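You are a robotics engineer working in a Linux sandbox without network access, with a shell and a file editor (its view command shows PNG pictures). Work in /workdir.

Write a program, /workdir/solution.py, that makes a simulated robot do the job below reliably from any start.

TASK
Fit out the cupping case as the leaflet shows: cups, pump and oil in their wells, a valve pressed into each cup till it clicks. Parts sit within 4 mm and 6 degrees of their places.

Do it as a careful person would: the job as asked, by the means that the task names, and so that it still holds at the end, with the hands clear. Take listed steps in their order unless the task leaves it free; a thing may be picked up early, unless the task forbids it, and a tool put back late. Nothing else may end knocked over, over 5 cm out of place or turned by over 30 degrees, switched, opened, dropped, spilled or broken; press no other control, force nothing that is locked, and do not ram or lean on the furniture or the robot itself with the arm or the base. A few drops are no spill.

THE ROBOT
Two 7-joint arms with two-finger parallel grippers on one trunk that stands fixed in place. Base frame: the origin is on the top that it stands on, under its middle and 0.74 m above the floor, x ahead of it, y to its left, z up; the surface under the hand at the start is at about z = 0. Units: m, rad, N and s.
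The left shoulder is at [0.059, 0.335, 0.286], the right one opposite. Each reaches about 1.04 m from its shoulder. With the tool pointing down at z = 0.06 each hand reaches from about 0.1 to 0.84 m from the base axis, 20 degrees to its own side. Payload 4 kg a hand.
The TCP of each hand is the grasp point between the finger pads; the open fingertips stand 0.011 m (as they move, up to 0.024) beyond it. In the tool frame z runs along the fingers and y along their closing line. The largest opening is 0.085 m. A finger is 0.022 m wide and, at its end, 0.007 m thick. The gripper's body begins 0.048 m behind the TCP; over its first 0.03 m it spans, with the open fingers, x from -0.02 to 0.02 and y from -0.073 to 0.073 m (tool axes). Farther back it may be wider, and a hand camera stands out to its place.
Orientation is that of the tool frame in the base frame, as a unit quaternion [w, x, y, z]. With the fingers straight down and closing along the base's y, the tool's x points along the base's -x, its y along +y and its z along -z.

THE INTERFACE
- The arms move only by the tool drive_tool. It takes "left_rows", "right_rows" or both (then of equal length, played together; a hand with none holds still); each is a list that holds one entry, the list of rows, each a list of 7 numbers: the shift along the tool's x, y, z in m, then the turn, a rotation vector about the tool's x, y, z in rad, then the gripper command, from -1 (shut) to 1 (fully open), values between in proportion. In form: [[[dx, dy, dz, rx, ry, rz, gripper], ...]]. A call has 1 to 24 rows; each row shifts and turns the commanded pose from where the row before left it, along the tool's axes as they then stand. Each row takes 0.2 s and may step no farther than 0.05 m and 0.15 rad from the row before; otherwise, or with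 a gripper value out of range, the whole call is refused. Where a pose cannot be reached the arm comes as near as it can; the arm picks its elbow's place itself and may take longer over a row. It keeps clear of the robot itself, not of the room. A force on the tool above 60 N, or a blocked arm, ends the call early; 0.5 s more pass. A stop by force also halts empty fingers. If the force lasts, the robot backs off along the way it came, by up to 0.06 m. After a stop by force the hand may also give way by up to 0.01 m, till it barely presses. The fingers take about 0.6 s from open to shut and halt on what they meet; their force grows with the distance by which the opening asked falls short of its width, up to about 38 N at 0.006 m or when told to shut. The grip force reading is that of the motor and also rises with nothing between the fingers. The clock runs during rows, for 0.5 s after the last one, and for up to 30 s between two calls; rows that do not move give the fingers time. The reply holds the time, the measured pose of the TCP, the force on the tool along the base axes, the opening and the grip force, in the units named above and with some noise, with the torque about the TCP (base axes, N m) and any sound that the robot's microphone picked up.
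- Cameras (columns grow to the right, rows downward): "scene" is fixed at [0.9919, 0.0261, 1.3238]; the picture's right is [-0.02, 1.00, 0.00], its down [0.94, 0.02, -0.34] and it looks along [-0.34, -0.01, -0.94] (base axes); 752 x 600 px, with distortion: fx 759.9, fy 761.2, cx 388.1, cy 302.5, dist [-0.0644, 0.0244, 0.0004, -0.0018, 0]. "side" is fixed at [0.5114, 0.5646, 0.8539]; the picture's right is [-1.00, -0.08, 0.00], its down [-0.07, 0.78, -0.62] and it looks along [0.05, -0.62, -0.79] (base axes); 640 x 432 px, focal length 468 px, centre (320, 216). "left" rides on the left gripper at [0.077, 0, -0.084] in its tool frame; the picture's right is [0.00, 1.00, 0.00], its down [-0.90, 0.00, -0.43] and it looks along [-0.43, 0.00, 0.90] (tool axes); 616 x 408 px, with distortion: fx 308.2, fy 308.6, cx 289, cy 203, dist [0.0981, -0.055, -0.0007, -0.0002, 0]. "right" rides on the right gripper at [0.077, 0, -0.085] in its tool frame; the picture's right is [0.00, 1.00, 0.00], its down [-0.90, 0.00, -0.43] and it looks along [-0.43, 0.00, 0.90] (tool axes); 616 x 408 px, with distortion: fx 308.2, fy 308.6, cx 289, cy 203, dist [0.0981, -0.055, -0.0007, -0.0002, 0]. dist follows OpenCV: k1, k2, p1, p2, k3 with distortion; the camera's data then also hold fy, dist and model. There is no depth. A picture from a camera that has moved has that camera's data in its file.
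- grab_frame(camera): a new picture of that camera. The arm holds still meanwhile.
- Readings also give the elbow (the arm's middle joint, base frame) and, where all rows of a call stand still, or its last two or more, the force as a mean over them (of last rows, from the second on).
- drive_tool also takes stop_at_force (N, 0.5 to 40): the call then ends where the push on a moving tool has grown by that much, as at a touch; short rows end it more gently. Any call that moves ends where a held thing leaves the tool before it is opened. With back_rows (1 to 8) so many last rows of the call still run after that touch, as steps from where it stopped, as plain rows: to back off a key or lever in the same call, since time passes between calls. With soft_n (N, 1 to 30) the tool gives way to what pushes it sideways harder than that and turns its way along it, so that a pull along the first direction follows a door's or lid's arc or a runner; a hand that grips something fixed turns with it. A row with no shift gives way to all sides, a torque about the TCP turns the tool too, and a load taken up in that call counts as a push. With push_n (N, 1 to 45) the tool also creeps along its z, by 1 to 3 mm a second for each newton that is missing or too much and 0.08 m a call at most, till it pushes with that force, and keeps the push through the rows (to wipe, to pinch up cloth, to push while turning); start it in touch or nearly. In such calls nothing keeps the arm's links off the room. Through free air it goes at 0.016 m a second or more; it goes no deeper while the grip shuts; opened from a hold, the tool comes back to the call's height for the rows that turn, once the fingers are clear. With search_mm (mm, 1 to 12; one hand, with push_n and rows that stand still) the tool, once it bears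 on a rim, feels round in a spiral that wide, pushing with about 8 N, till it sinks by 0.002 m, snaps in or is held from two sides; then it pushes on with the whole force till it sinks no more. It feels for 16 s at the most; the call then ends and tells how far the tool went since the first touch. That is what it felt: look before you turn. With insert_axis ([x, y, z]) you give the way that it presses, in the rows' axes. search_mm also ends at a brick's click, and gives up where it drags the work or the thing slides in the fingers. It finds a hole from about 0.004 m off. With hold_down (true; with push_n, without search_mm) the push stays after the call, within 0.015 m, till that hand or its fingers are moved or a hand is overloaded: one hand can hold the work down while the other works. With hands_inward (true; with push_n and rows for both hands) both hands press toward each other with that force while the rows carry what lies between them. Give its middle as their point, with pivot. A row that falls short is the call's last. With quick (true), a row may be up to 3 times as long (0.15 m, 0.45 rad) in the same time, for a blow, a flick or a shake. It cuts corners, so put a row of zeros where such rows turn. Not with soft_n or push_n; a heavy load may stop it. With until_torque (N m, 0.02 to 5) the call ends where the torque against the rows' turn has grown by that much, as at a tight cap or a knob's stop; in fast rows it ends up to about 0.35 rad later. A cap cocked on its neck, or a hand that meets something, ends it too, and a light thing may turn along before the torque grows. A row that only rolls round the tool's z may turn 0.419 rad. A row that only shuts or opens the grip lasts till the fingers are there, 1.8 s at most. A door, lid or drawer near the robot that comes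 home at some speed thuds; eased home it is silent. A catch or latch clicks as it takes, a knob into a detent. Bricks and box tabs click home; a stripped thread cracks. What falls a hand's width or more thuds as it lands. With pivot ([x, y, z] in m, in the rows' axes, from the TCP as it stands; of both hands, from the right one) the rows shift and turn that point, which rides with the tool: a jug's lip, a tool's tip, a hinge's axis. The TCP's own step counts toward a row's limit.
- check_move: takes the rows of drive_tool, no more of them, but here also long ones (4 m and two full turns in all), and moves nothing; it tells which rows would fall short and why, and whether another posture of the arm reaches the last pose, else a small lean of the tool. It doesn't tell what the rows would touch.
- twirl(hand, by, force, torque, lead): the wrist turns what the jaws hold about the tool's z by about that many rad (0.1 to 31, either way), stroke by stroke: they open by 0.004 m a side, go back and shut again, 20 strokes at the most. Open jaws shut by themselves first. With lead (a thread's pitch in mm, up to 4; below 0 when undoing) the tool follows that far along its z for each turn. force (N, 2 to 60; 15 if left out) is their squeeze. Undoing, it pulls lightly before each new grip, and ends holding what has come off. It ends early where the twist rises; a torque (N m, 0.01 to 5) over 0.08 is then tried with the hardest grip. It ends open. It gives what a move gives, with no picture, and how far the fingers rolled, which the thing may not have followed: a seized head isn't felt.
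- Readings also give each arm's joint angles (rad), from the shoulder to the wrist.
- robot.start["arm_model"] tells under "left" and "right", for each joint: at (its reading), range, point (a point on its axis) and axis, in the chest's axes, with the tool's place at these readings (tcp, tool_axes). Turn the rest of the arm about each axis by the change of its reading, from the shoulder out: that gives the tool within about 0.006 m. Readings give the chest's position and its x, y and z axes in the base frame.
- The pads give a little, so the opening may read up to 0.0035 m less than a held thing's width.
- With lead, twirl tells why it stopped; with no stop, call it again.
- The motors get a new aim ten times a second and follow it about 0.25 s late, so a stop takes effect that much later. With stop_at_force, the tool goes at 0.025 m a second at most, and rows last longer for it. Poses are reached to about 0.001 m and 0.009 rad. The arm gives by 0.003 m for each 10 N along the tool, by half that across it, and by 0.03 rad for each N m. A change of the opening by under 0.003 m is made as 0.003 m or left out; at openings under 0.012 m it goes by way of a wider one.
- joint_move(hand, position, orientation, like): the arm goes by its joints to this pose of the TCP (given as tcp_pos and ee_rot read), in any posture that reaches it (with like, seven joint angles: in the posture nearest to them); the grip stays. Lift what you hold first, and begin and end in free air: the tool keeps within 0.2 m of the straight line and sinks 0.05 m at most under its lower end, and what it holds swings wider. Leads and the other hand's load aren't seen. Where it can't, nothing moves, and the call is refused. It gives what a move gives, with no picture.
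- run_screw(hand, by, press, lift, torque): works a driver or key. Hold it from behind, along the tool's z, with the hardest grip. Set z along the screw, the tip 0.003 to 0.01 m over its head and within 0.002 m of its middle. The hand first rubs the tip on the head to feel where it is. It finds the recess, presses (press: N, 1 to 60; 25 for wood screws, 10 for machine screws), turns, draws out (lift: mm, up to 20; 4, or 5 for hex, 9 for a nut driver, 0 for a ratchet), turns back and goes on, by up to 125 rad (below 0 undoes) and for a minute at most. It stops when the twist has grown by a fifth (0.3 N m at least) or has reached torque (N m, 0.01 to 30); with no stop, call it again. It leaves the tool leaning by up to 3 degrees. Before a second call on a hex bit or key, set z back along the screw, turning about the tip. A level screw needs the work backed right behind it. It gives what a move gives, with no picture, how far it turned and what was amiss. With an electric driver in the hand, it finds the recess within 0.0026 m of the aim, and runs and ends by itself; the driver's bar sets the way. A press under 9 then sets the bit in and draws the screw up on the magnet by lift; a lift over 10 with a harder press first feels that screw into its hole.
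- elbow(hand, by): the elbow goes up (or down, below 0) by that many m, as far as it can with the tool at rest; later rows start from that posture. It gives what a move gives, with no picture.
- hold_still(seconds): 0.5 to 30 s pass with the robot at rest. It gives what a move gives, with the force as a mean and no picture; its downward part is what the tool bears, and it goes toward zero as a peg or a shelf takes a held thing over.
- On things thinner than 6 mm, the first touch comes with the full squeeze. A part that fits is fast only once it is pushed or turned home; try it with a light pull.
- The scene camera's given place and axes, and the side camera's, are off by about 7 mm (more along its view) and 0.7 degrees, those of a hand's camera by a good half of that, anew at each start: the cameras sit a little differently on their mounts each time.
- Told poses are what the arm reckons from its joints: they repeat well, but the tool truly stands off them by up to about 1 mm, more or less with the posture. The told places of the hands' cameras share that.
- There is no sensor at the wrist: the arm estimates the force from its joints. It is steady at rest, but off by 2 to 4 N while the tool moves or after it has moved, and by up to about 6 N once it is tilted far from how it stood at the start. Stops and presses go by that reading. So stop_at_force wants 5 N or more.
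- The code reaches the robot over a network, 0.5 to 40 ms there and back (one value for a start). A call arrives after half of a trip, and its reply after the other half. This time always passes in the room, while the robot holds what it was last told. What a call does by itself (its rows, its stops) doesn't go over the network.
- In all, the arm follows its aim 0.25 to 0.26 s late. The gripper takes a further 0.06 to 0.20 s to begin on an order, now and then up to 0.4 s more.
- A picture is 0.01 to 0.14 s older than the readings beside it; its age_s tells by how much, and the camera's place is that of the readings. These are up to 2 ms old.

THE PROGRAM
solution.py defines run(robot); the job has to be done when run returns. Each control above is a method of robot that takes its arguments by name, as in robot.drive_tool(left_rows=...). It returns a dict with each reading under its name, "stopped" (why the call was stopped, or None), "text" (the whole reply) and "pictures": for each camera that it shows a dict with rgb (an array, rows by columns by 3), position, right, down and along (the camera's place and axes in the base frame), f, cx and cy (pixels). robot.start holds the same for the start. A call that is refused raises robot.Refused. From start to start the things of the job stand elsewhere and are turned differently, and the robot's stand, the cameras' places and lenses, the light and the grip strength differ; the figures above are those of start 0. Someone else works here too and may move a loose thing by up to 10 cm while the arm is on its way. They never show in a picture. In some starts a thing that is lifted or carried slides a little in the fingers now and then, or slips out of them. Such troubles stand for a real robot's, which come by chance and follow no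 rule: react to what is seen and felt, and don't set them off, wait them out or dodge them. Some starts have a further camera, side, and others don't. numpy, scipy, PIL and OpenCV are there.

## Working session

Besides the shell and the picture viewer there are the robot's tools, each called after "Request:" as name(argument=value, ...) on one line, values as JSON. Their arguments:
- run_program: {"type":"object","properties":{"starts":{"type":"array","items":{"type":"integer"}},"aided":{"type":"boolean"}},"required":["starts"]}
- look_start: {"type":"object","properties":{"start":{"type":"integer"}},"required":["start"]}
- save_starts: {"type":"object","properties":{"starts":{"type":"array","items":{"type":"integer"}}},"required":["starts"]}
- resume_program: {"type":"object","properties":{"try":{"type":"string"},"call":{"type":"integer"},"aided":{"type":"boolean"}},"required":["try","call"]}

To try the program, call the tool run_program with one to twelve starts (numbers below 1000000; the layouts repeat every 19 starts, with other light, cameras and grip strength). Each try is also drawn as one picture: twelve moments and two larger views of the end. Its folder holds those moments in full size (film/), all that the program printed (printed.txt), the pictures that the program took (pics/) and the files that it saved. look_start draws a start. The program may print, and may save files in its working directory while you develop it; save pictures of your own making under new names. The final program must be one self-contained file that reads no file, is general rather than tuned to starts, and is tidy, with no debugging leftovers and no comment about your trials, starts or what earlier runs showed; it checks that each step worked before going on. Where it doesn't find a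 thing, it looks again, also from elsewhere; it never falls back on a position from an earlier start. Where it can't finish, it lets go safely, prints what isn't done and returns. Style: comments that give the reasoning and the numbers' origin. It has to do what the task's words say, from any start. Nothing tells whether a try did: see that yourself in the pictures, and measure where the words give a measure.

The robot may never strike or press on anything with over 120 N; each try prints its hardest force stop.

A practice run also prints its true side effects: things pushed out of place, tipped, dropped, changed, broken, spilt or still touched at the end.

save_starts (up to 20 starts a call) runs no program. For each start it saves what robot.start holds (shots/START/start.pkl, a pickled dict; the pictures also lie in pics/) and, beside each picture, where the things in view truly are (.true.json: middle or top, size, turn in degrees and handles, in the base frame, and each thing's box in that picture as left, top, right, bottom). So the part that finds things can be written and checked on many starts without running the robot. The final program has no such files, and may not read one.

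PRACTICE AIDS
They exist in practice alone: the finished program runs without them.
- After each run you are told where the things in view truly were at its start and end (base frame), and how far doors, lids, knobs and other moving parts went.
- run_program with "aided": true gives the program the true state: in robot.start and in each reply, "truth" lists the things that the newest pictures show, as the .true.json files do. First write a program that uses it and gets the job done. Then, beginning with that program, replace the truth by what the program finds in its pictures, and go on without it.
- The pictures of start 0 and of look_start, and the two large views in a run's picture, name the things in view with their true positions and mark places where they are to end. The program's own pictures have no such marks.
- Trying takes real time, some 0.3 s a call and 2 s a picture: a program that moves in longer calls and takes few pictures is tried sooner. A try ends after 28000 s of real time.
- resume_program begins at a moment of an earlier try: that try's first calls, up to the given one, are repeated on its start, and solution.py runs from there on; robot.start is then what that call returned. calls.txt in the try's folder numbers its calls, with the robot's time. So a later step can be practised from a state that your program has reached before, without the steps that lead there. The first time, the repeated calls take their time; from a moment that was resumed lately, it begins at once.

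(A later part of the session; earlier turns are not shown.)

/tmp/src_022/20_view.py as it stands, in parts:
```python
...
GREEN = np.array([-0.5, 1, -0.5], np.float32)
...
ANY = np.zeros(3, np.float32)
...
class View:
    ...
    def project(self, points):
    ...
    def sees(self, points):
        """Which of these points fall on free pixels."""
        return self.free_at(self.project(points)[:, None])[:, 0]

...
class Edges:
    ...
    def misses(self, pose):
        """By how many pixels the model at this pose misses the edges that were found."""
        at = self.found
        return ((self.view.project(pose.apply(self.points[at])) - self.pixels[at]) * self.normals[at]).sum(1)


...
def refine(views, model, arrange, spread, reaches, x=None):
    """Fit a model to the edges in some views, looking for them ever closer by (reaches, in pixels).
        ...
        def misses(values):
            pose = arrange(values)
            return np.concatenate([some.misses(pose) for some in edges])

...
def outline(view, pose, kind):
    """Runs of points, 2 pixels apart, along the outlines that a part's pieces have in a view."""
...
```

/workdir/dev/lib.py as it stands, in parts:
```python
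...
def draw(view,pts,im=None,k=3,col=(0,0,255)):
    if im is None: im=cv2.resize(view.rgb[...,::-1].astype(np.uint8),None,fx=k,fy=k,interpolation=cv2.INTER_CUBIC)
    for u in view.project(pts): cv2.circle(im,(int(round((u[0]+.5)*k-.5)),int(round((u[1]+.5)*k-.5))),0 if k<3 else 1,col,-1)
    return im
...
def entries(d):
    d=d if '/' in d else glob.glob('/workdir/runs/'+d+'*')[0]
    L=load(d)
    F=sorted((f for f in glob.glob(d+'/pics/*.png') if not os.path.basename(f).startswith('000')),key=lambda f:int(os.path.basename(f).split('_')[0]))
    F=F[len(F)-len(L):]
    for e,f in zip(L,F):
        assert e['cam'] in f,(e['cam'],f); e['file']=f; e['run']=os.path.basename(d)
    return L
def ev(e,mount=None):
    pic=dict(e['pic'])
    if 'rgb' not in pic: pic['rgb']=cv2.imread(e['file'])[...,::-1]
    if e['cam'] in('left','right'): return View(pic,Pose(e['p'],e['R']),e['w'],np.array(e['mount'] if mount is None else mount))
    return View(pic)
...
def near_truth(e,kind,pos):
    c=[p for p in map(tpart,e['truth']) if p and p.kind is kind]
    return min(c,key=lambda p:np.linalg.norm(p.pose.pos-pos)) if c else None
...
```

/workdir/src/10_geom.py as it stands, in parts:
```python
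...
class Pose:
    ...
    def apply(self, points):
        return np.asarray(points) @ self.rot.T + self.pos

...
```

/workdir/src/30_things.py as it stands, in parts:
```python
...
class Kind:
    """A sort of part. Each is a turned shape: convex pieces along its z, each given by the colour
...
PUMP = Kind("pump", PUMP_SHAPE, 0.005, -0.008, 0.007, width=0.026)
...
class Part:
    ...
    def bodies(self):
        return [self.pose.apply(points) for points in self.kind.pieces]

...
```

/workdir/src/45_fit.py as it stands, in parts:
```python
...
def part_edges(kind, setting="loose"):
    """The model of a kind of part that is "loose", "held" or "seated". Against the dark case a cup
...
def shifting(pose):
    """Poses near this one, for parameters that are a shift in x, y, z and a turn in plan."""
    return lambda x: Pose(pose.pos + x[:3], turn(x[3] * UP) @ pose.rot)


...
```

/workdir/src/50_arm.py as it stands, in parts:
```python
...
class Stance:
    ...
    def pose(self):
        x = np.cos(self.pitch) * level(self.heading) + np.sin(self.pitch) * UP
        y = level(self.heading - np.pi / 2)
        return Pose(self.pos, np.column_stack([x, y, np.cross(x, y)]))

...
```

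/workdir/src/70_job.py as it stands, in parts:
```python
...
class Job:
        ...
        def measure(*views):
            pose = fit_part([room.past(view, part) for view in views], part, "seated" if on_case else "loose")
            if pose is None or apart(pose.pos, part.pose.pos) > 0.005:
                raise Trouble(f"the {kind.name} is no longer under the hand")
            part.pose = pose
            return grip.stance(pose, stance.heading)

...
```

```bash
cd /workdir && for s in 122 116 142; do sed -n '/== 13/,$p' runs/024_start$s/out.txt | grep -v valve | grep -v "case \[" | cut -c1-160 | head -24; done; cat dev/mont.py; cat > /tmp/a.py <<'E'
import sys; sys.path.insert(0,'/workdir/dev')
from lib import *
L=entries('024_start125')
ims=[]
for e in L:
    if e['n']>=374:
        t=[t for t in e['truth'] if 'pump' in t['name']]
        print(e['n'],e['tag'],t and {k:t[0][k] for k in ('centre','yaw','tilt','foot_top_z') if k in t[0]})
        ims.append(cv2.imread(e['file']))
cv2.imwrite('/workdir/v/a.png',np.vstack([np.hstack(ims[k:k+2]) for k in (0,2,4,6)]))
E
python3 /tmp/a.py
```

```text
[365 400] == 13 pump
[368 404] loose p
[369 404] grip left -0.13 [-0.011 -0.     0.019] twist 0.0685
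[372 407] part [-0.499 -0.232 -0.533  0.106] 494 0.8373 0.595
[374 409] part [-0.02   0.137  0.072  0.145] 500 0.8078 0.5798
[376 411] gripped 0.0256 17.7
[378 412] held [-0.207  0.448 -0.085 -6.103 -1.557] 235 0.8246
[378 412] held err  [ 0.715 -0.667 -0.52 ] tilt 6 est 0 slide 0.3
[382 419] held [ 1.285  0.107 -0.026  1.566  0.807] 228 0.8114
[382 419] held err  [-0.604 -0.189 -0.38 ] tilt 6 est -0 slide 1.3
[384 421] lowered False [0.074 0.063 5.92 ] [-1.7 -1.   2.4]
[388 425] placed  [-0.366 -0.976  0.   ] tilt 3 15.0 case err [-0.499  0.527]
[388 425] part [-1.133 -2.02  -0.791 -6.127] 211 0.8508 0.6981
[388 425] inspect pump [-1.133 -2.02  -0.791]
[391 430] placed  [0.551 0.467 0.1  ] tilt 0 96.0 case err [-1.383  0.044]
[391 430] part [ 0.145 -0.501 -0.019  0.46 ] 25 0.7353 0.7246
[391 430] part [ 0.678 -0.223 -0.008 -0.192] 32 0.9412 0.7271
[391 430] part [ 1.036 -0.24  -0.024 -0.043] 27 0.8182 0.7451
[391 430] part [ 1.24  -0.39  -0.008  0.374] 31 0.9688 0.7457
[391 430] part [ 0.305 -0.363 -0.013 -0.519] 32 0.8889 0.7424
[391 430] part [ 0.676 -0.578  0.001 -0.396] 38 0.9744 0.7419
[391 430] part [ 0.878 -0.697 -0.011  0.738] 120 0.96 0.5628
[391 430] inspect oil [ 0.878 -0.697 -0.011]
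[391 430] part [-2.873 -2.113 -5.427 -0.854] 43 0.7049 0.5912
[368 407] == 13 pump
[371 412] loose p
[372 412] grip left 0.0 [0.    0.    0.016] twist 0.4761
[375 415] part [-0.76  -0.106 -0.382  0.144] 483 0.797 0.5643
[377 417] part [ 0.084 -0.024 -0.213 -0.501] 501 0.8094 0.5231
[379 419] gripped 0.0255 26.0
[381 420] held [-0.114  0.751 -0.225 -3.868  0.116] 235 0.8545
[381 420] held err  [-1.478 -1.471  0.088] tilt 6 est 0 slide 0.3
[384 424] held [-0.293 -0.689 -0.126 -4.586  0.923] 253 0.937
[384 424] held err  [-1.566  0.723 -0.218] tilt 6 est -0 slide 0.3
[386 427] lowered False [-0.299  0.576  6.922] [ 1.7 -1.5  1.9]
[390 431] placed  [-0.59   1.839  0.   ] tilt 9 87.0 case err [0.592 0.278]
[390 431] part [-0.802 -0.233 -0.172 10.45 ] 148 0.5692 0.6555
[390 431] inspect pump [-0.802 -0.233 -0.172]
[393 434] placed  [1.829 0.417 0.1  ] tilt 0 94.0 case err [ 0.623 -0.291]
[393 434] part [ 1.35  -0.384  0.002  0.175] 38 0.9744 0.7164
[393 434] part [-0.66   0.634  0.012 -0.107] 43 0.9773 0.7232
[393 434] part [-0.286 -0.476 -0.    -0.421] 32 0.9697 0.7293
[393 434] part [ 1.051 -0.078 -0.014 -0.877] 36 0.973 0.7383
[393 434] part [ 0.661  0.148 -0.032 -0.78 ] 32 0.9143 0.7225
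[393 434] part [ 0.746  0.363 -0.025  0.155] 30 0.8824 0.7363
[393 434] part [ 0.43  -0.433 -0.036 -0.553] 88 0.8627 0.6092
[393 434] inspect oil [ 0.43  -0.433 -0.036]
[393 434] part [-1.105 -1.976  4.371  7.335] 74 0.4302 0.5383
[361 384] == 13 pump
[364 387] loose p
[365 387] grip right 0.13 [0.033 0.    0.026] twist -0.7139
[368 390] part [-0.201  0.163 -0.831 -0.16 ] 428 0.7028 0.5036
[370 392] part [ 0.367  0.031  0.646 -2.033] 463 0.773 0.4521
[372 394] gripped 0.026 17.8
[374 395] held [-0.442  0.448 -0.07  -2.041 -3.072] 223 0.9139
[374 395] held err  [-1.798 -0.082 -0.938] tilt 5 est 0 slide 0.5
[377 399] held [-0.815 -0.661 -0.181 -1.389 -4.78 ] 216 0.9114
[377 399] held err  [-0.645  0.524 -0.113] tilt 6 est -0 slide 0.8
[379 401] lowered False [0.012 0.201 2.526] [-0.3 -1.3  2.5]
[383 405] placed  [-0.094  1.736  0.   ] tilt 4 138.0 case err [0.13  0.703]
[383 405] part [ 0.872  1.172 -0.133 -2.734] 235 0.8103 0.6732
[383 405] inspect pump [ 0.872  1.172 -0.133]
[386 409] placed  [ 1.307 -0.054  0.1  ] tilt 0 139.0 case err [0.71  0.168]
[386 409] part [ 0.732 -0.028 -0.02  -0.208] 28 0.875 0.6869
[386 409] part [ 0.926  0.757 -0.019 -0.085] 38 0.9744 0.6977
[386 409] part [ 1.016 -0.104 -0.033  0.141] 31 0.9688 0.702
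[386 409] part [-0.259  0.449 -0.017 -0.775] 36 0.973 0.7298
[386 409] part [-0.894  0.605 -0.025  0.106] 34 0.9714 0.7028
[386 409] part [ 0.459  0.288 -0.016  0.023] 33 0.9706 0.7209
[386 409] part [-0.228  0.086 -0.032 -0.259] 106 0.9464 0.5686
[386 409] inspect oil [-0.228  0.086 -0.032]
[386 409] part [ 0.055  1.519  0.868 -1.272] 208 0.8387 0.6543
import cv2,sys,numpy as np
def mont(ims,cols,out,scale=1.):
    ims=[cv2.imread(i) if isinstance(i,str) else i for i in ims]
    if scale!=1: ims=[cv2.resize(i,None,fx=scale,fy=scale,interpolation=cv2.INTER_CUBIC if scale>1 else cv2.INTER_AREA) for i in ims]
    H=max(i.shape[0] for i in ims);W=max(i.shape[1] for i in ims)
    rows=(len(ims)+cols-1)//cols
    o=np.zeros((rows*H,cols*W,3),np.uint8)
    for k,i in enumerate(ims):
        if i.ndim==2: i=cv2.cvtColor(i,cv2.COLOR_GRAY2BGR)
        o[k//cols*H:k//cols*H+i.shape[0],k%cols*W:k%cols*W+i.shape[1]]=i
    cv2.imwrite(out,o)
if __name__=='__main__':
    mont(sys.argv[4:],int(sys.argv[2]),sys.argv[1],float(sys.argv[3]))
374 above {'centre': [0.225, 0.132, 0.017], 'yaw': -123.0, 'tilt': 6, 'foot_top_z': [0.003, 0.031]}
376 around {'centre': [0.225, 0.132, 0.017], 'yaw': -123.0, 'tilt': 6, 'foot_top_z': [0.003, 0.031]}
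380 lifted {'centre': [0.226, 0.131, 0.047], 'yaw': -123.0, 'tilt': 5, 'foot_top_z': [0.033, 0.062]}
384 over {'centre': [0.558, -0.132, 0.046], 'yaw': 37.0, 'tilt': 5, 'foot_top_z': [0.032, 0.061]}
390 placed {'centre': [0.537, -0.108, 0.027], 'yaw': 38.0, 'tilt': 10, 'foot_top_z': [0.005, 0.048]}
393 placed {'centre': [0.537, -0.108, 0.027], 'yaw': 38.0, 'tilt': 10, 'foot_top_z': [0.005, 0.048]}
396 placed {'centre': [0.537, -0.108, 0.027], 'yaw': 38.0, 'tilt': 10, 'foot_top_z': [0.005, 0.048]}
399 audit {'centre': [0.537, -0.108, 0.027], 'yaw': 38.0, 'tilt': 10, 'foot_top_z': [0.005, 0.048]}
```

View /workdir/v/a.png

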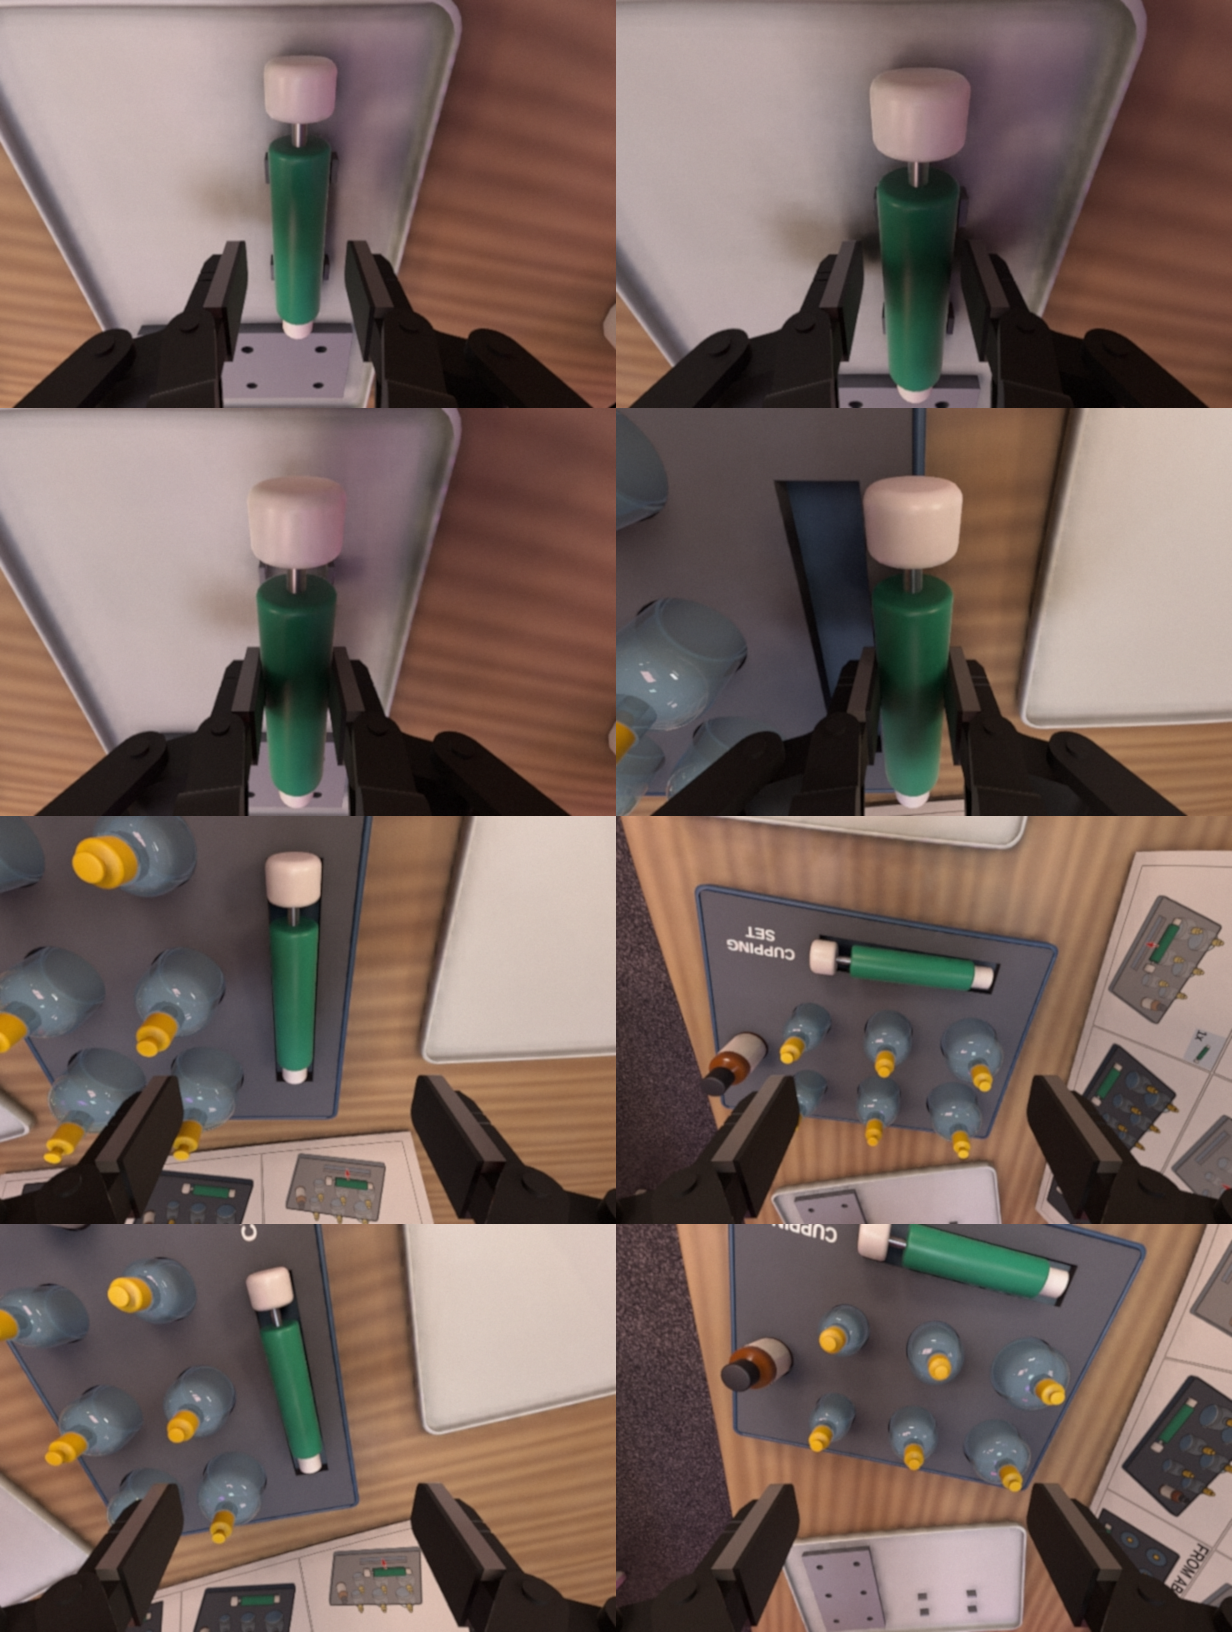

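```bash
cd /workdir && cat src/20_view.py; grep -n "calibrated\|held err" runs/024_start125/out.txt | cut -c1-140 | awk 'NR<=2 || NR%2==0'
```

```text
# ----------------------------------------------------------------------------------------------
# Pictures and contour fitting
# ----------------------------------------------------------------------------------------------

DARK = 12.0  # added to pixel values, to keep the grain of the darkest ones down

# Weights on the logarithms of red, green and blue.
LIGHT = np.array([1, 1, 1], np.float32) / 3
BLUE = np.array([-1, 0, 1], np.float32)
CYAN = np.array([-1, 0.5, 0.5], np.float32)
YELLOW = np.array([0.5, 0.5, -1], np.float32)
GREEN = np.array([-0.5, 1, -0.5], np.float32)
RED = np.array([1, -1, 0], np.float32)
ANY = np.zeros(3, np.float32)


def finger_blocks(opening):
    """Corner points (tool frame) of convex blocks that cover both fingers and their linkage."""
    gap, tip = opening / 2, finger_tip(opening)
    pad = [(0.011, gap, tip), (0.011, gap + 0.007, tip),
           (0.011, gap, tip - 0.038), (0.011, gap + 0.007, tip - 0.038)]
    link = [(0.011, gap + 0.006, tip - 0.004), (0.014, gap + 0.016, tip - 0.016),
            (0.014, gap + 0.004, tip - 0.040), (0.020, gap + 0.034, tip - 0.042),
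            (0.020, min(gap + 0.004, 0.02), -0.055), (0.020, 0.075, -0.055)]
    return [np.array([(sx * x, sy * y, z) for x, y, z in block for sx in (-1, 1)])
            for block in (pad, link) for sy in (-1, 1)]


class View:
    """One picture with its camera. A hand's view also knows where that hand stood."""

    def __init__(self, picture, tool=None, opening=None, mount=np.zeros(6)):
        self.rgb = np.asarray(picture["rgb"], np.float32)
        # In logarithms a colour step is the same in shade and light and under any colour cast.
        self.log = np.log(self.rgb + DARK)
        self.smoothed = {}
        self.focal = np.array([picture["f"], picture.get("fy", picture["f"])])
        self.centre = np.array([picture["cx"], picture["cy"]])
        self.dist = np.array(picture.get("dist", np.zeros(5)), float)
        axes = np.column_stack([picture["right"], picture["down"], picture["along"]])
        self.told = np.array(picture["position"], float), Rotation.from_matrix(axes).as_matrix()
        self.tool, self.opening = tool, opening
        self.remount(mount)
        self.find_free()

    def remount(self, mount):
        """Correct the told camera by a shift and a turn, both in the tool's axes."""
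        axes = np.eye(3) if self.tool is None else self.tool.rot
        self.pos = self.told[0] + axes @ mount[:3]
        self.rot = turn(axes @ mount[3:]) @ self.told[1]

    def find_free(self):
        """Mark the pixels that the hand's own fingers leave free."""
        self.free = np.ones(self.rgb.shape[:2], np.uint8)
        if self.tool is not None:
            for block in finger_blocks(self.opening):
                self.free[self.cover(self.tool.apply(block))] = 0
            self.free = cv2.erode(self.free, np.ones((5, 5), np.uint8))

    def flat(self, points):
        """Undistorted picture coordinates, in which straight lines stay straight."""
        local = (points - self.pos) @ self.rot
        return local[..., :2] / np.maximum(local[..., 2:], 1e-3)

    def project(self, points):
        xy = self.flat(points)
        x, y = xy[..., 0], xy[..., 1]
        k1, k2, p1, p2, k3 = self.dist
        r2 = np.minimum(x * x + y * y, 1.8)  # past the corners the polynomial would fold back
        gain = 1 + r2 * (k1 + r2 * (k2 + r2 * k3))
        bent = np.stack([x * gain + 2 * p1 * x * y + p2 * (r2 + 2 * x * x),
                         y * gain + 2 * p2 * x * y + p1 * (r2 + 2 * y * y)], -1)
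        return np.clip(bent * self.focal + self.centre, -5000, 5000)

    def on_plane(self, pixels, z):
        """Where the rays through these pixels meet the level plane at height z."""
        matrix = np.array([[self.focal[0], 0, self.centre[0]], [0, self.focal[1], self.centre[1]], [0, 0, 1]])
        xy = cv2.undistortPoints(np.asarray(pixels, float).reshape(-1, 1, 2), matrix, self.dist)[:, 0]
        rays = np.c_[xy, np.ones(len(xy))] @ self.rot.T
        return self.pos + rays * ((z - self.pos[2]) / np.minimum(rays[:, 2], -1e-3))[:, None]

    def cover(self, points):
        """Mask of the pixels inside the outline of the convex body with these corners."""
        hull = points[cv2.convexHull(self.flat(points).astype(np.float32), returnPoints=False)[:, 0]]
        share = np.linspace(0, 1, 12, endpoint=False)[None, :, None]
        border = hull[:, None] * (1 - share) + np.roll(hull, -1, 0)[:, None] * share
        mask = np.zeros(self.rgb.shape[:2], np.uint8)
        cv2.fillPoly(mask, [np.round(self.project(border.reshape(-1, 3))).astype(np.int32)], 1)
        return mask > 0

    def sample(self, image, pixels, how=cv2.INTER_LINEAR):
        """Values of an image at a 2-D array of pixel places; zero outside the picture."""
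        pixels = pixels.astype(np.float32)
        return cv2.remap(image, pixels[..., 0], pixels[..., 1], how)

    def smooth(self, blur):
        if blur not in self.smoothed:
            self.smoothed[blur] = cv2.GaussianBlur(self.log, (0, 0), blur)
        return self.smoothed[blur]

    def free_at(self, pixels):
        return self.sample(self.free, pixels, cv2.INTER_NEAREST) > 0

    def sees(self, points):
        """Which of these points fall on free pixels."""
        return self.free_at(self.project(points)[:, None])[:, 0]

    def without(self, bodies):
        """The same view, with the pixels of some convex bodies (each a set of points) no longer free."""
        view = copy.copy(self)
        hidden = np.zeros_like(self.free)
        for points in bodies:
            ahead = (points - self.pos) @ self.rot[:, 2] > 0.02
            if ahead.sum() > 2:
                hidden |= self.cover(points[ahead])
        view.free = self.free & ~cv2.dilate(hidden, np.ones((3, 3), np.uint8))
        return view


class Edges:
    """The edges that a model at some pose should show in a view.

    Each edge is a run of points in the model's frame, their directions, a point on its inner
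    side, and the weights of the colour measure that is higher there. Without weights any change
    of colour counts. A step of 1 in a measure is just clear of the pictures' grain.
    """

    def __init__(self, view, pose, runs):
        points, directions, inner, weights = (
            np.vstack([np.broadcast_to(run[k], run[0].shape) for run in runs]) for k in range(4))
        world = pose.apply(points)
        pixels = view.project(world)
        along = unit(view.project(world + 1e-4 * directions @ pose.rot.T) - pixels)
        normals = np.c_[along[:, 1], -along[:, 0]]
        normals *= np.sign(((pixels - view.project(pose.apply(inner))) * normals).sum(1))[:, None]
        self.view, self.points, self.pixels, self.along = view, points, pixels, along
        self.normals, self.weights = normals, weights.astype(np.float32)

    def strength(self, steps):
        """How clear the expected edges are, from colour steps with one column for each point."""
        return np.where(self.weights.any(1), (steps * self.weights).sum(-1), np.linalg.norm(steps, axis=-1) * 7)

    def rate(self, poses, blur):
        """For each pose, how much of the edges the picture shows within about blur pixels."""
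        view, image = self.view, self.view.smooth(blur / 2)
        pixels = view.project(self.points @ np.array([pose.rot.T for pose in poses])
                              + np.array([pose.pos for pose in poses])[:, None])
        inside, outside = pixels - blur * self.normals, pixels + blur * self.normals
        seen = view.free_at(inside) & view.free_at(outside)
        strength = self.strength(view.sample(image, inside) - view.sample(image, outside))
        # The rating saturates, so that many faint edges outweigh a few strong ones.
        return (seen * strength / (np.abs(strength) + 1.5)).sum(1) / np.sqrt(len(self.points) * (seen.sum(1) + 1))

    def measure(self, reach):
        """Move each point's pixel to the strongest edge within reach along its normal."""
        offsets = np.arange(-reach - 1.5, reach + 1.6, 0.5)
        lines = self.pixels + offsets[:, None, None] * self.normals
        colours = sum(self.view.sample(self.view.rgb, lines + k * self.along) for k in (-1, 0, 1)) / 3
        # One divisor for a whole line, since a logarithm would draw the edge to its dark side.
        strength = self.strength((colours[:-4] - colours[4:]) / (colours.mean(0) + DARK))
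        best = strength[1:-1].argmax(0) + 1
        a, b, c = (strength[best + k, np.arange(len(best))] for k in (-1, 0, 1))
        between = np.clip(0.5 * (a - c) / np.minimum(a - 2 * b + c, -1e-6), -1, 1)
        self.pixels = self.pixels + (offsets[best + 2] + 0.5 * between)[:, None] * self.normals
        self.seen = self.view.free_at(lines).all(0)
        self.found = self.seen & (b >= np.maximum(a, c)) & (b > 0.6)
        return self

    def misses(self, pose):
        """By how many pixels the model at this pose misses the edges that were found."""
        at = self.found
        return ((self.view.project(pose.apply(self.points[at])) - self.pixels[at]) * self.normals[at]).sum(1)


def search(view, model, arrange, options, blur):
    """Of these rows of parameters, the one for which a model best matches the edges in a view.
    model(view, pose) gives the model's Edges, and arrange(x) its pose for parameters x."""
    ratings = model(view, arrange(options.mean(0))).rate([arrange(x) for x in options], blur)
    return options[ratings.argmax()]


def rating(view, model, pose, blur=1.5):
    return model(view, pose).rate([pose], blur)[0]


def refine(views, model, arrange, spread, reaches, x=None):
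    """Fit a model to the edges in some views, looking for them ever closer by (reaches, in pixels).
    The parameters are expected within about spread of zero. Gives them, how many points lie on an
    edge, and what share of those in sight that is."""
    x, spread = np.zeros(len(spread)) if x is None else x, np.array(spread)
    for reach in reaches:
        edges = [model(view, arrange(x)).measure(reach) for view in views]

        def misses(values):
            pose = arrange(values)
            return np.concatenate([some.misses(pose) for some in edges])

        for _ in range(4):  # Gauss-Newton steps, in which far edges count for little
            now = misses(x)
            slopes = np.column_stack([(misses(x + step) - now) * 100 for step in np.diag(spread) / 100])
            weights = 1 / (1 + (now / (0.3 + reach / 6)) ** 2)
            prior = 0.3 + len(now) / 40  # neighbouring points err alike, so they don't count singly
            x = x - spread * np.linalg.solve(slopes.T * weights @ slopes + prior * np.eye(len(x)),
                                             slopes.T @ (weights * now) + prior * x / spread)
    hits = int((np.abs(misses(x)) < 1).sum())
    return x, hits, hits / (sum(some.seen.sum() for some in edges) + 1)


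def outline(view, pose, kind):
    """Runs of points, 2 pixels apart, along the outlines that a part's pieces have in a view."""
    camera = pose.local(view.pos)[2]
    flats = [(view.flat(pose.apply(points)) * view.focal).astype(np.float32) for points in kind.pieces]
    pieces = list(zip(kind.pieces, kind.colours, flats, (cv2.convexHull(f, returnPoints=False)[:, 0] for f in flats)))
    runs = []
    for k, (points, colour, flat, hull) in enumerate(pieces):
        ring = np.r_[hull, hull[0]]
        arc = np.r_[0, np.cumsum(np.linalg.norm(np.diff(flat[ring], axis=0), axis=1) + 1e-6)]
        at = np.linspace(0, arc[-1], int(np.clip(arc[-1] / 2, 12, 200)), endpoint=False)
        edge = np.searchsorted(arc, at, "right") - 1
        share = ((at - arc[edge]) / (arc[edge + 1] - arc[edge]))[:, None]
        a, b = ring[edge], ring[edge + 1]
        keep = np.ones(len(at), bool)
        for j, (_, other_colour, other, corners) in enumerate(pieces):
            # An outline doesn't show behind another piece, nor before one of its own colour.
            behind = camera > points[:, 2].max() if j > k else camera < points[:, 2].min()
            if j != k and (behind or np.array_equal(colour, other_colour)):
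                keep &= inside_by(other[corners], flat[a] * (1 - share) + flat[b] * share) < -0.7
        runs.append(((points[a] * (1 - share) + points[b] * share)[keep], unit(points[b] - points[a])[keep],
                     points.mean(0), colour))
    return runs


def inside_by(corners, points):
    """How far points lie inside a convex polygon whose corners run as cv2.convexHull gives them."""
    sides = unit(np.roll(corners, -1, 0) - corners)
    away = points[:, None] - corners
    return (sides[:, 0] * away[..., 1] - sides[:, 1] * away[..., 0]).min(1)


def circle(centre, radius, count):
    """Points and directions of a level circle, and its middle."""
    angle = np.linspace(0, 2 * np.pi, count, endpoint=False)
    out = np.c_[np.cos(angle), np.sin(angle), np.zeros(count)]
    return centre + radius * out, np.cross(UP, out), np.array(centre)


def rectangle(centre, half, spacing, margin):
    """The same for the sides of a level rectangle, short of its corners by a margin."""
    points, directions = [], []
    for k, sign in itertools.product((0, 1), (-1, 1)):
        along, out = np.eye(3)[1 - k], sign * np.eye(3)[k]
        ends = half[1 - k] - margin
        at = np.linspace(-ends, ends, int(2 * ends / spacing) + 1)[:, None]
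        points.append(centre + half[k] * out + at * along)
        directions.append(np.tile(along, (len(at), 1)))
    return np.vstack(points), np.vstack(directions), np.array(centre)
4:[21 38] calibrated 2511 0.982 [-1.698 -1.642  3.948  5.69  -5.294  7.125]
6:[39 63] calibrated 2956 0.9698 [ 2.832  2.375 -3.008 -0.453  7.555 -0.625]
18:[55 80] held err  [-0.277  1.248  0.235] tilt 0 est 0 slide 0.3
35:[77 104] held err  [-1.306  1.11   0.459] tilt 1 est 0 slide 0.2
52:[99 127] held err  [ 0.097  0.421 -0.545] tilt 0 est 0 slide 0.2
68:[121 149] held err  [-0.781  0.966 -0.323] tilt 1 est 0 slide 0.6
85:[143 171] held err  [ 0.189  1.567 -0.141] tilt 0 est 0 slide 0.7
102:[165 192] held err  [-1.431  0.196 -0.372] tilt 0 est 0 slide 0.4
118:[187 215] held err  [-1.714  0.441 -0.58 ] tilt 1 est 0 slide 0.4
139:[215 243] held err  [-1.326  0.738 -0.813] tilt 1 est 0 slide 0.2
160:[243 272] held err  [-0.626  0.881 -0.673] tilt 2 est 0 slide 0.1
182:[272 301] held err  [-0.799  0.409 -0.371] tilt 1 est 0 slide 0.5
203:[300 327] held err  [-1.14   1.282  0.238] tilt 0 est 0 slide 0.3
225:[329 357] held err  [-0.721  1.127 -0.439] tilt 0 est 0 slide 0.2
247:[358 387] held err  [-0.61   1.083 -1.166] tilt 1 est 0 slide 0.2
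265:[384 420] held err OFF [ 3.149  0.318 -1.277] tilt 5 est 0 slide 0.6
```

```bash
cd /workdir && cat > /tmp/a.py <<'E'
import sys; sys.path.insert(0,'/workdir/dev')
from lib import *
ims=[]
for run in ('024_start125','024_start116'):
  L=entries(run)
  for e in L:
    if e['n']>=368 and e['tag'] in('around','over') and (e['load'] is None or e['load'][0]=='pump'):
        v=ev(e); t=near_truth(e,PUMP,e['p'])
        pts=np.vstack([r[0] for r in outline(v,t.pose,PUMP)])
        im=draw(v,t.pose.apply(pts),k=2)
        ims.append(im[60:,400:800])
        print(run,e['n'],e['tag'],t.t['centre'],t.t.get('size'))
cv2.imwrite('/workdir/v/a.png',np.hstack(ims[-4:]))
E
python3 /tmp/a.py
```

```text
024_start125 376 around [0.225, 0.132, 0.017] [0.15, 0.026, 0.026]
024_start125 384 over [0.558, -0.132, 0.046] [0.15, 0.026, 0.026]
024_start116 377 around [0.414, 0.218, 0.017] [0.15, 0.026, 0.026]
024_start116 384 over [0.578, -0.117, 0.046] [0.15, 0.026, 0.026]
```

View /workdir/v/a.png

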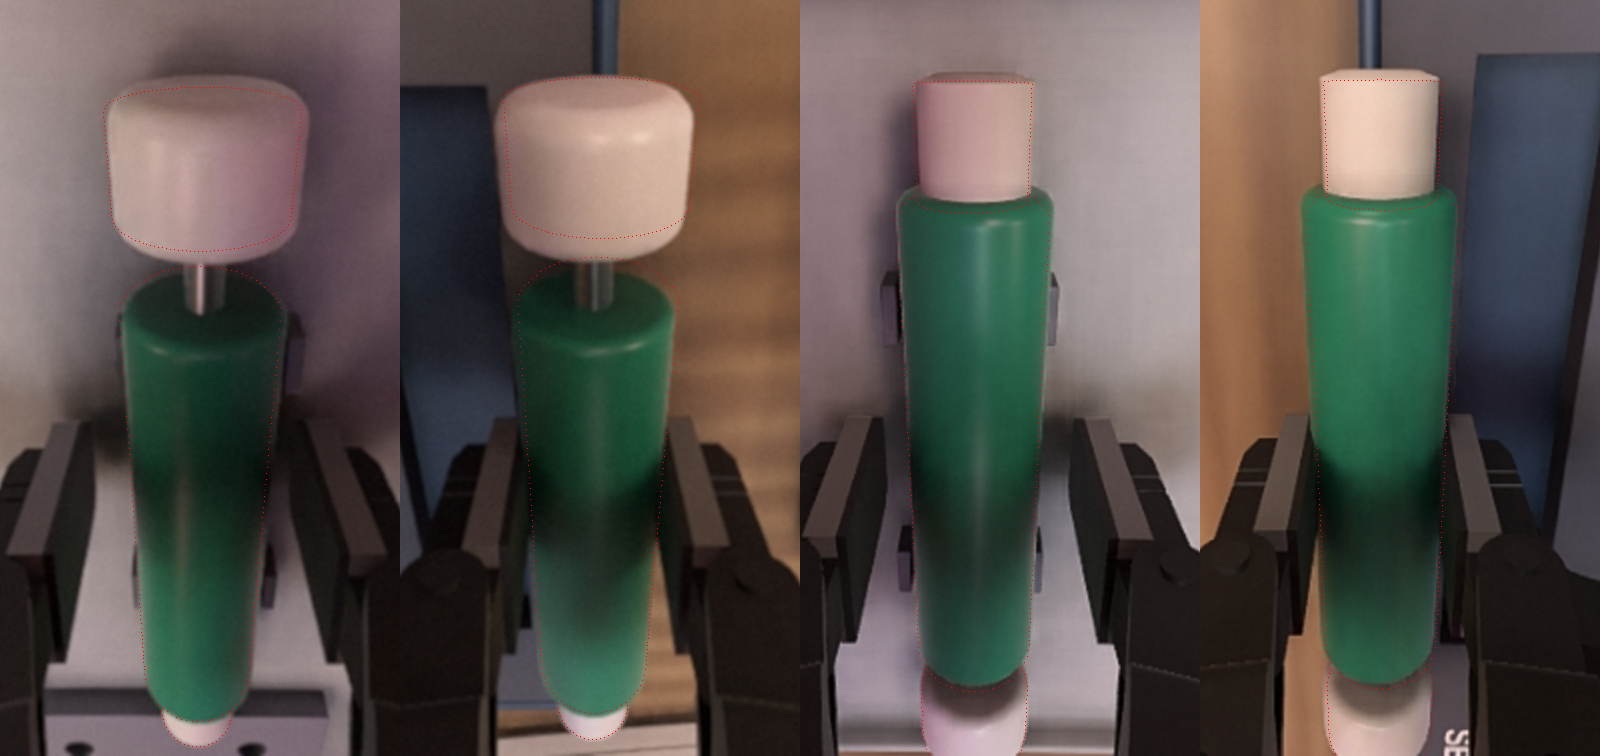

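```bash
cd /workdir && cat > dev/t_pshape.py <<'E'
import sys; sys.path.insert(0,'/workdir/dev')
from lib import *
from scipy.optimize import least_squares
def fil(z0,z1,r,f0,f1):
    a=np.linspace(0,np.pi/2,3)
    return [(z0+f0*(1-np.cos(t)),r-f0*(1-np.sin(t))) for t in a]+[(z1-f1*(1-np.sin(t)),r-f1*(1-np.cos(t))) for t in a]
names='L0 rn fn zb0 zb1 rb fb zk0 L1 rk fk'.split()
p0=np.array([-75,9.3,1,-57,45,13,2,57,75,13,3])*1e-3
def kind(p):
    L0,rn,fn,zb0,zb1,rb,fb,zk0,L1,rk,fk=p
    return Kind('pump',[(ANY,fil(L0,zb0,rn,fn,1e-5)),(8*GREEN,fil(zb0,zb1,rb,fb,fb)),(ANY,fil(zk0,L1,rk,fk,fk))],0.005,-0.008,0.007,width=0.026)
data=[]
for d in sorted(glob.glob('runs/02[024]_*')):
    try: L=entries(d)
    except Exception: continue
    for e in L:
        if e['cam']=='scene' or not e['truth']: continue
        t=near_truth(e,PUMP,e['p'])
        if t is None or t.t['foot_top_z'][1]-t.t['foot_top_z'][0]>0.033: continue
        if np.linalg.norm(t.pose.pos-e['p'])<0.2 and e['n']>300 and e['tag'] in('above','around','over','placed','audit','look'):
            v=ev(e)
            if v.sees(np.vstack(t.bodies())).mean()>0.8: data.append((v,t.pose,e))
print(len(data))
p=p0.copy()
for it in range(4):
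    K=kind(p); A=np.zeros((len(p),)*2); b=np.zeros(len(p)); sh=[]; X=[]
    for v,pose,e in data:
        model=part_edges(K,'seated' if e['tag'] in('placed','audit') and pose.pos[2]>0.02 else 'loose'); arr=shifting(pose)
        x,h,s=refine([v],model,arr,(0.0015,0.0015,0.001,0.02),(5,3,2)); sh.append(s); X.append(pose.rot.T@x[:3])
        E=model(v,arr(x)).measure(3); P=arr(x); r0=E.misses(P)
        # derivative of the outline w.r.t. shape: nearest point on the changed outline
        J=[]
        pix0=v.project(P.apply(E.points[E.found]))
        for k in range(len(p)):
            q=p.copy(); q[k]+=3e-4; K2=kind(q)
            allp=np.vstack(K.pieces); allq=np.vstack(K2.pieces)
            near=np.argmin(((E.points[E.found][:,None]-allp[None])**2).sum(-1),1) if k==0 else near
            J.append(((v.project(P.apply(E.points[E.found]+allq[near]-allp[near]))-pix0)*E.normals[E.found]).sum(1)/0.3)
        J=np.array(J).T
        Jx=np.column_stack([(E.misses(arr(x+st))-r0)*100 for st in np.diag((0.0015,0.0015,0.001,0.02))/100])
        w=1/(1+(r0/0.8)**2); pr=0.3+len(r0)/40
        H=Jx.T*w@Jx+pr*np.eye(4); C=J.T*w@Jx; g=Jx.T@(w*r0)+pr*x/np.array((0.0015,0.0015,0.001,0.02))
        A+=J.T*w@J-C@np.linalg.solve(H,C.T); b+=J.T@(w*r0)-C@np.linalg.solve(H,g)
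    print('share',np.mean(sh).round(3),np.percentile(sh,10).round(3),'offs',np.mean(X,0)*1e3,np.std(X,0)*1e3)
    p=p-1e-3*np.linalg.solve(A+30*np.eye(len(p)),b)
    print(dict(zip(names,(p*1e3).round(2))))
pickle.dump(p,open('/tmp/pshape.pkl','wb'))
E
time python3 dev/t_pshape.py
```

```text
158
share 0.665 0.566 offs [-0.1173 -0.6798 -0.2909] [0.641  0.5102 0.8296]
{'L0': np.float64(-74.74), 'rn': np.float64(8.99), 'fn': np.float64(1.1), 'zb0': np.float64(-57.51), 'zb1': np.float64(44.47), 'rb': np.float64(12.65), 'fb': np.float64(2.15), 'zk0': np.float64(56.19), 'L1': np.float64(74.79), 'rk': np.float64(12.96), 'fk': np.float64(3.14)}
share 0.832 0.714 offs [-0.0399 -0.163  -0.111 ] [0.6273 0.3169 0.7564]
{'L0': np.float64(-74.58), 'rn': np.float64(8.91), 'fn': np.float64(1.07), 'zb0': np.float64(-57.81), 'zb1': np.float64(44.41), 'rb': np.float64(12.54), 'fb': np.float64(2.26), 'zk0': np.float64(55.8), 'L1': np.float64(74.89), 'rk': np.float64(12.96), 'fk': np.float64(3.38)}
share 0.87 0.777 offs [-0.0265  0.0044 -0.0554] [0.624  0.3458 0.7546]
{'L0': np.float64(-74.54), 'rn': np.float64(8.89), 'fn': np.float64(1.02), 'zb0': np.float64(-57.88), 'zb1': np.float64(44.39), 'rb': np.float64(12.5), 'fb': np.float64(2.24), 'zk0': np.float64(55.7), 'L1': np.float64(74.92), 'rk': np.float64(12.97), 'fk': np.float64(3.45)}
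share 0.871 0.782 offs [-0.0229  0.039  -0.0328] [0.6235 0.3673 0.7516]
{'L0': np.float64(-74.52), 'rn': np.float64(8.89), 'fn': np.float64(0.96), 'zb0': np.float64(-57.9), 'zb1': np.float64(44.38), 'rb': np.float64(12.49), 'fb': np.float64(2.23), 'zk0': np.float64(55.67), 'L1': np.float64(74.94), 'rk': np.float64(12.97), 'fk': np.float64(3.47)}
real	0m23.321s
user	0m21.951s
sys	0m1.052s
```

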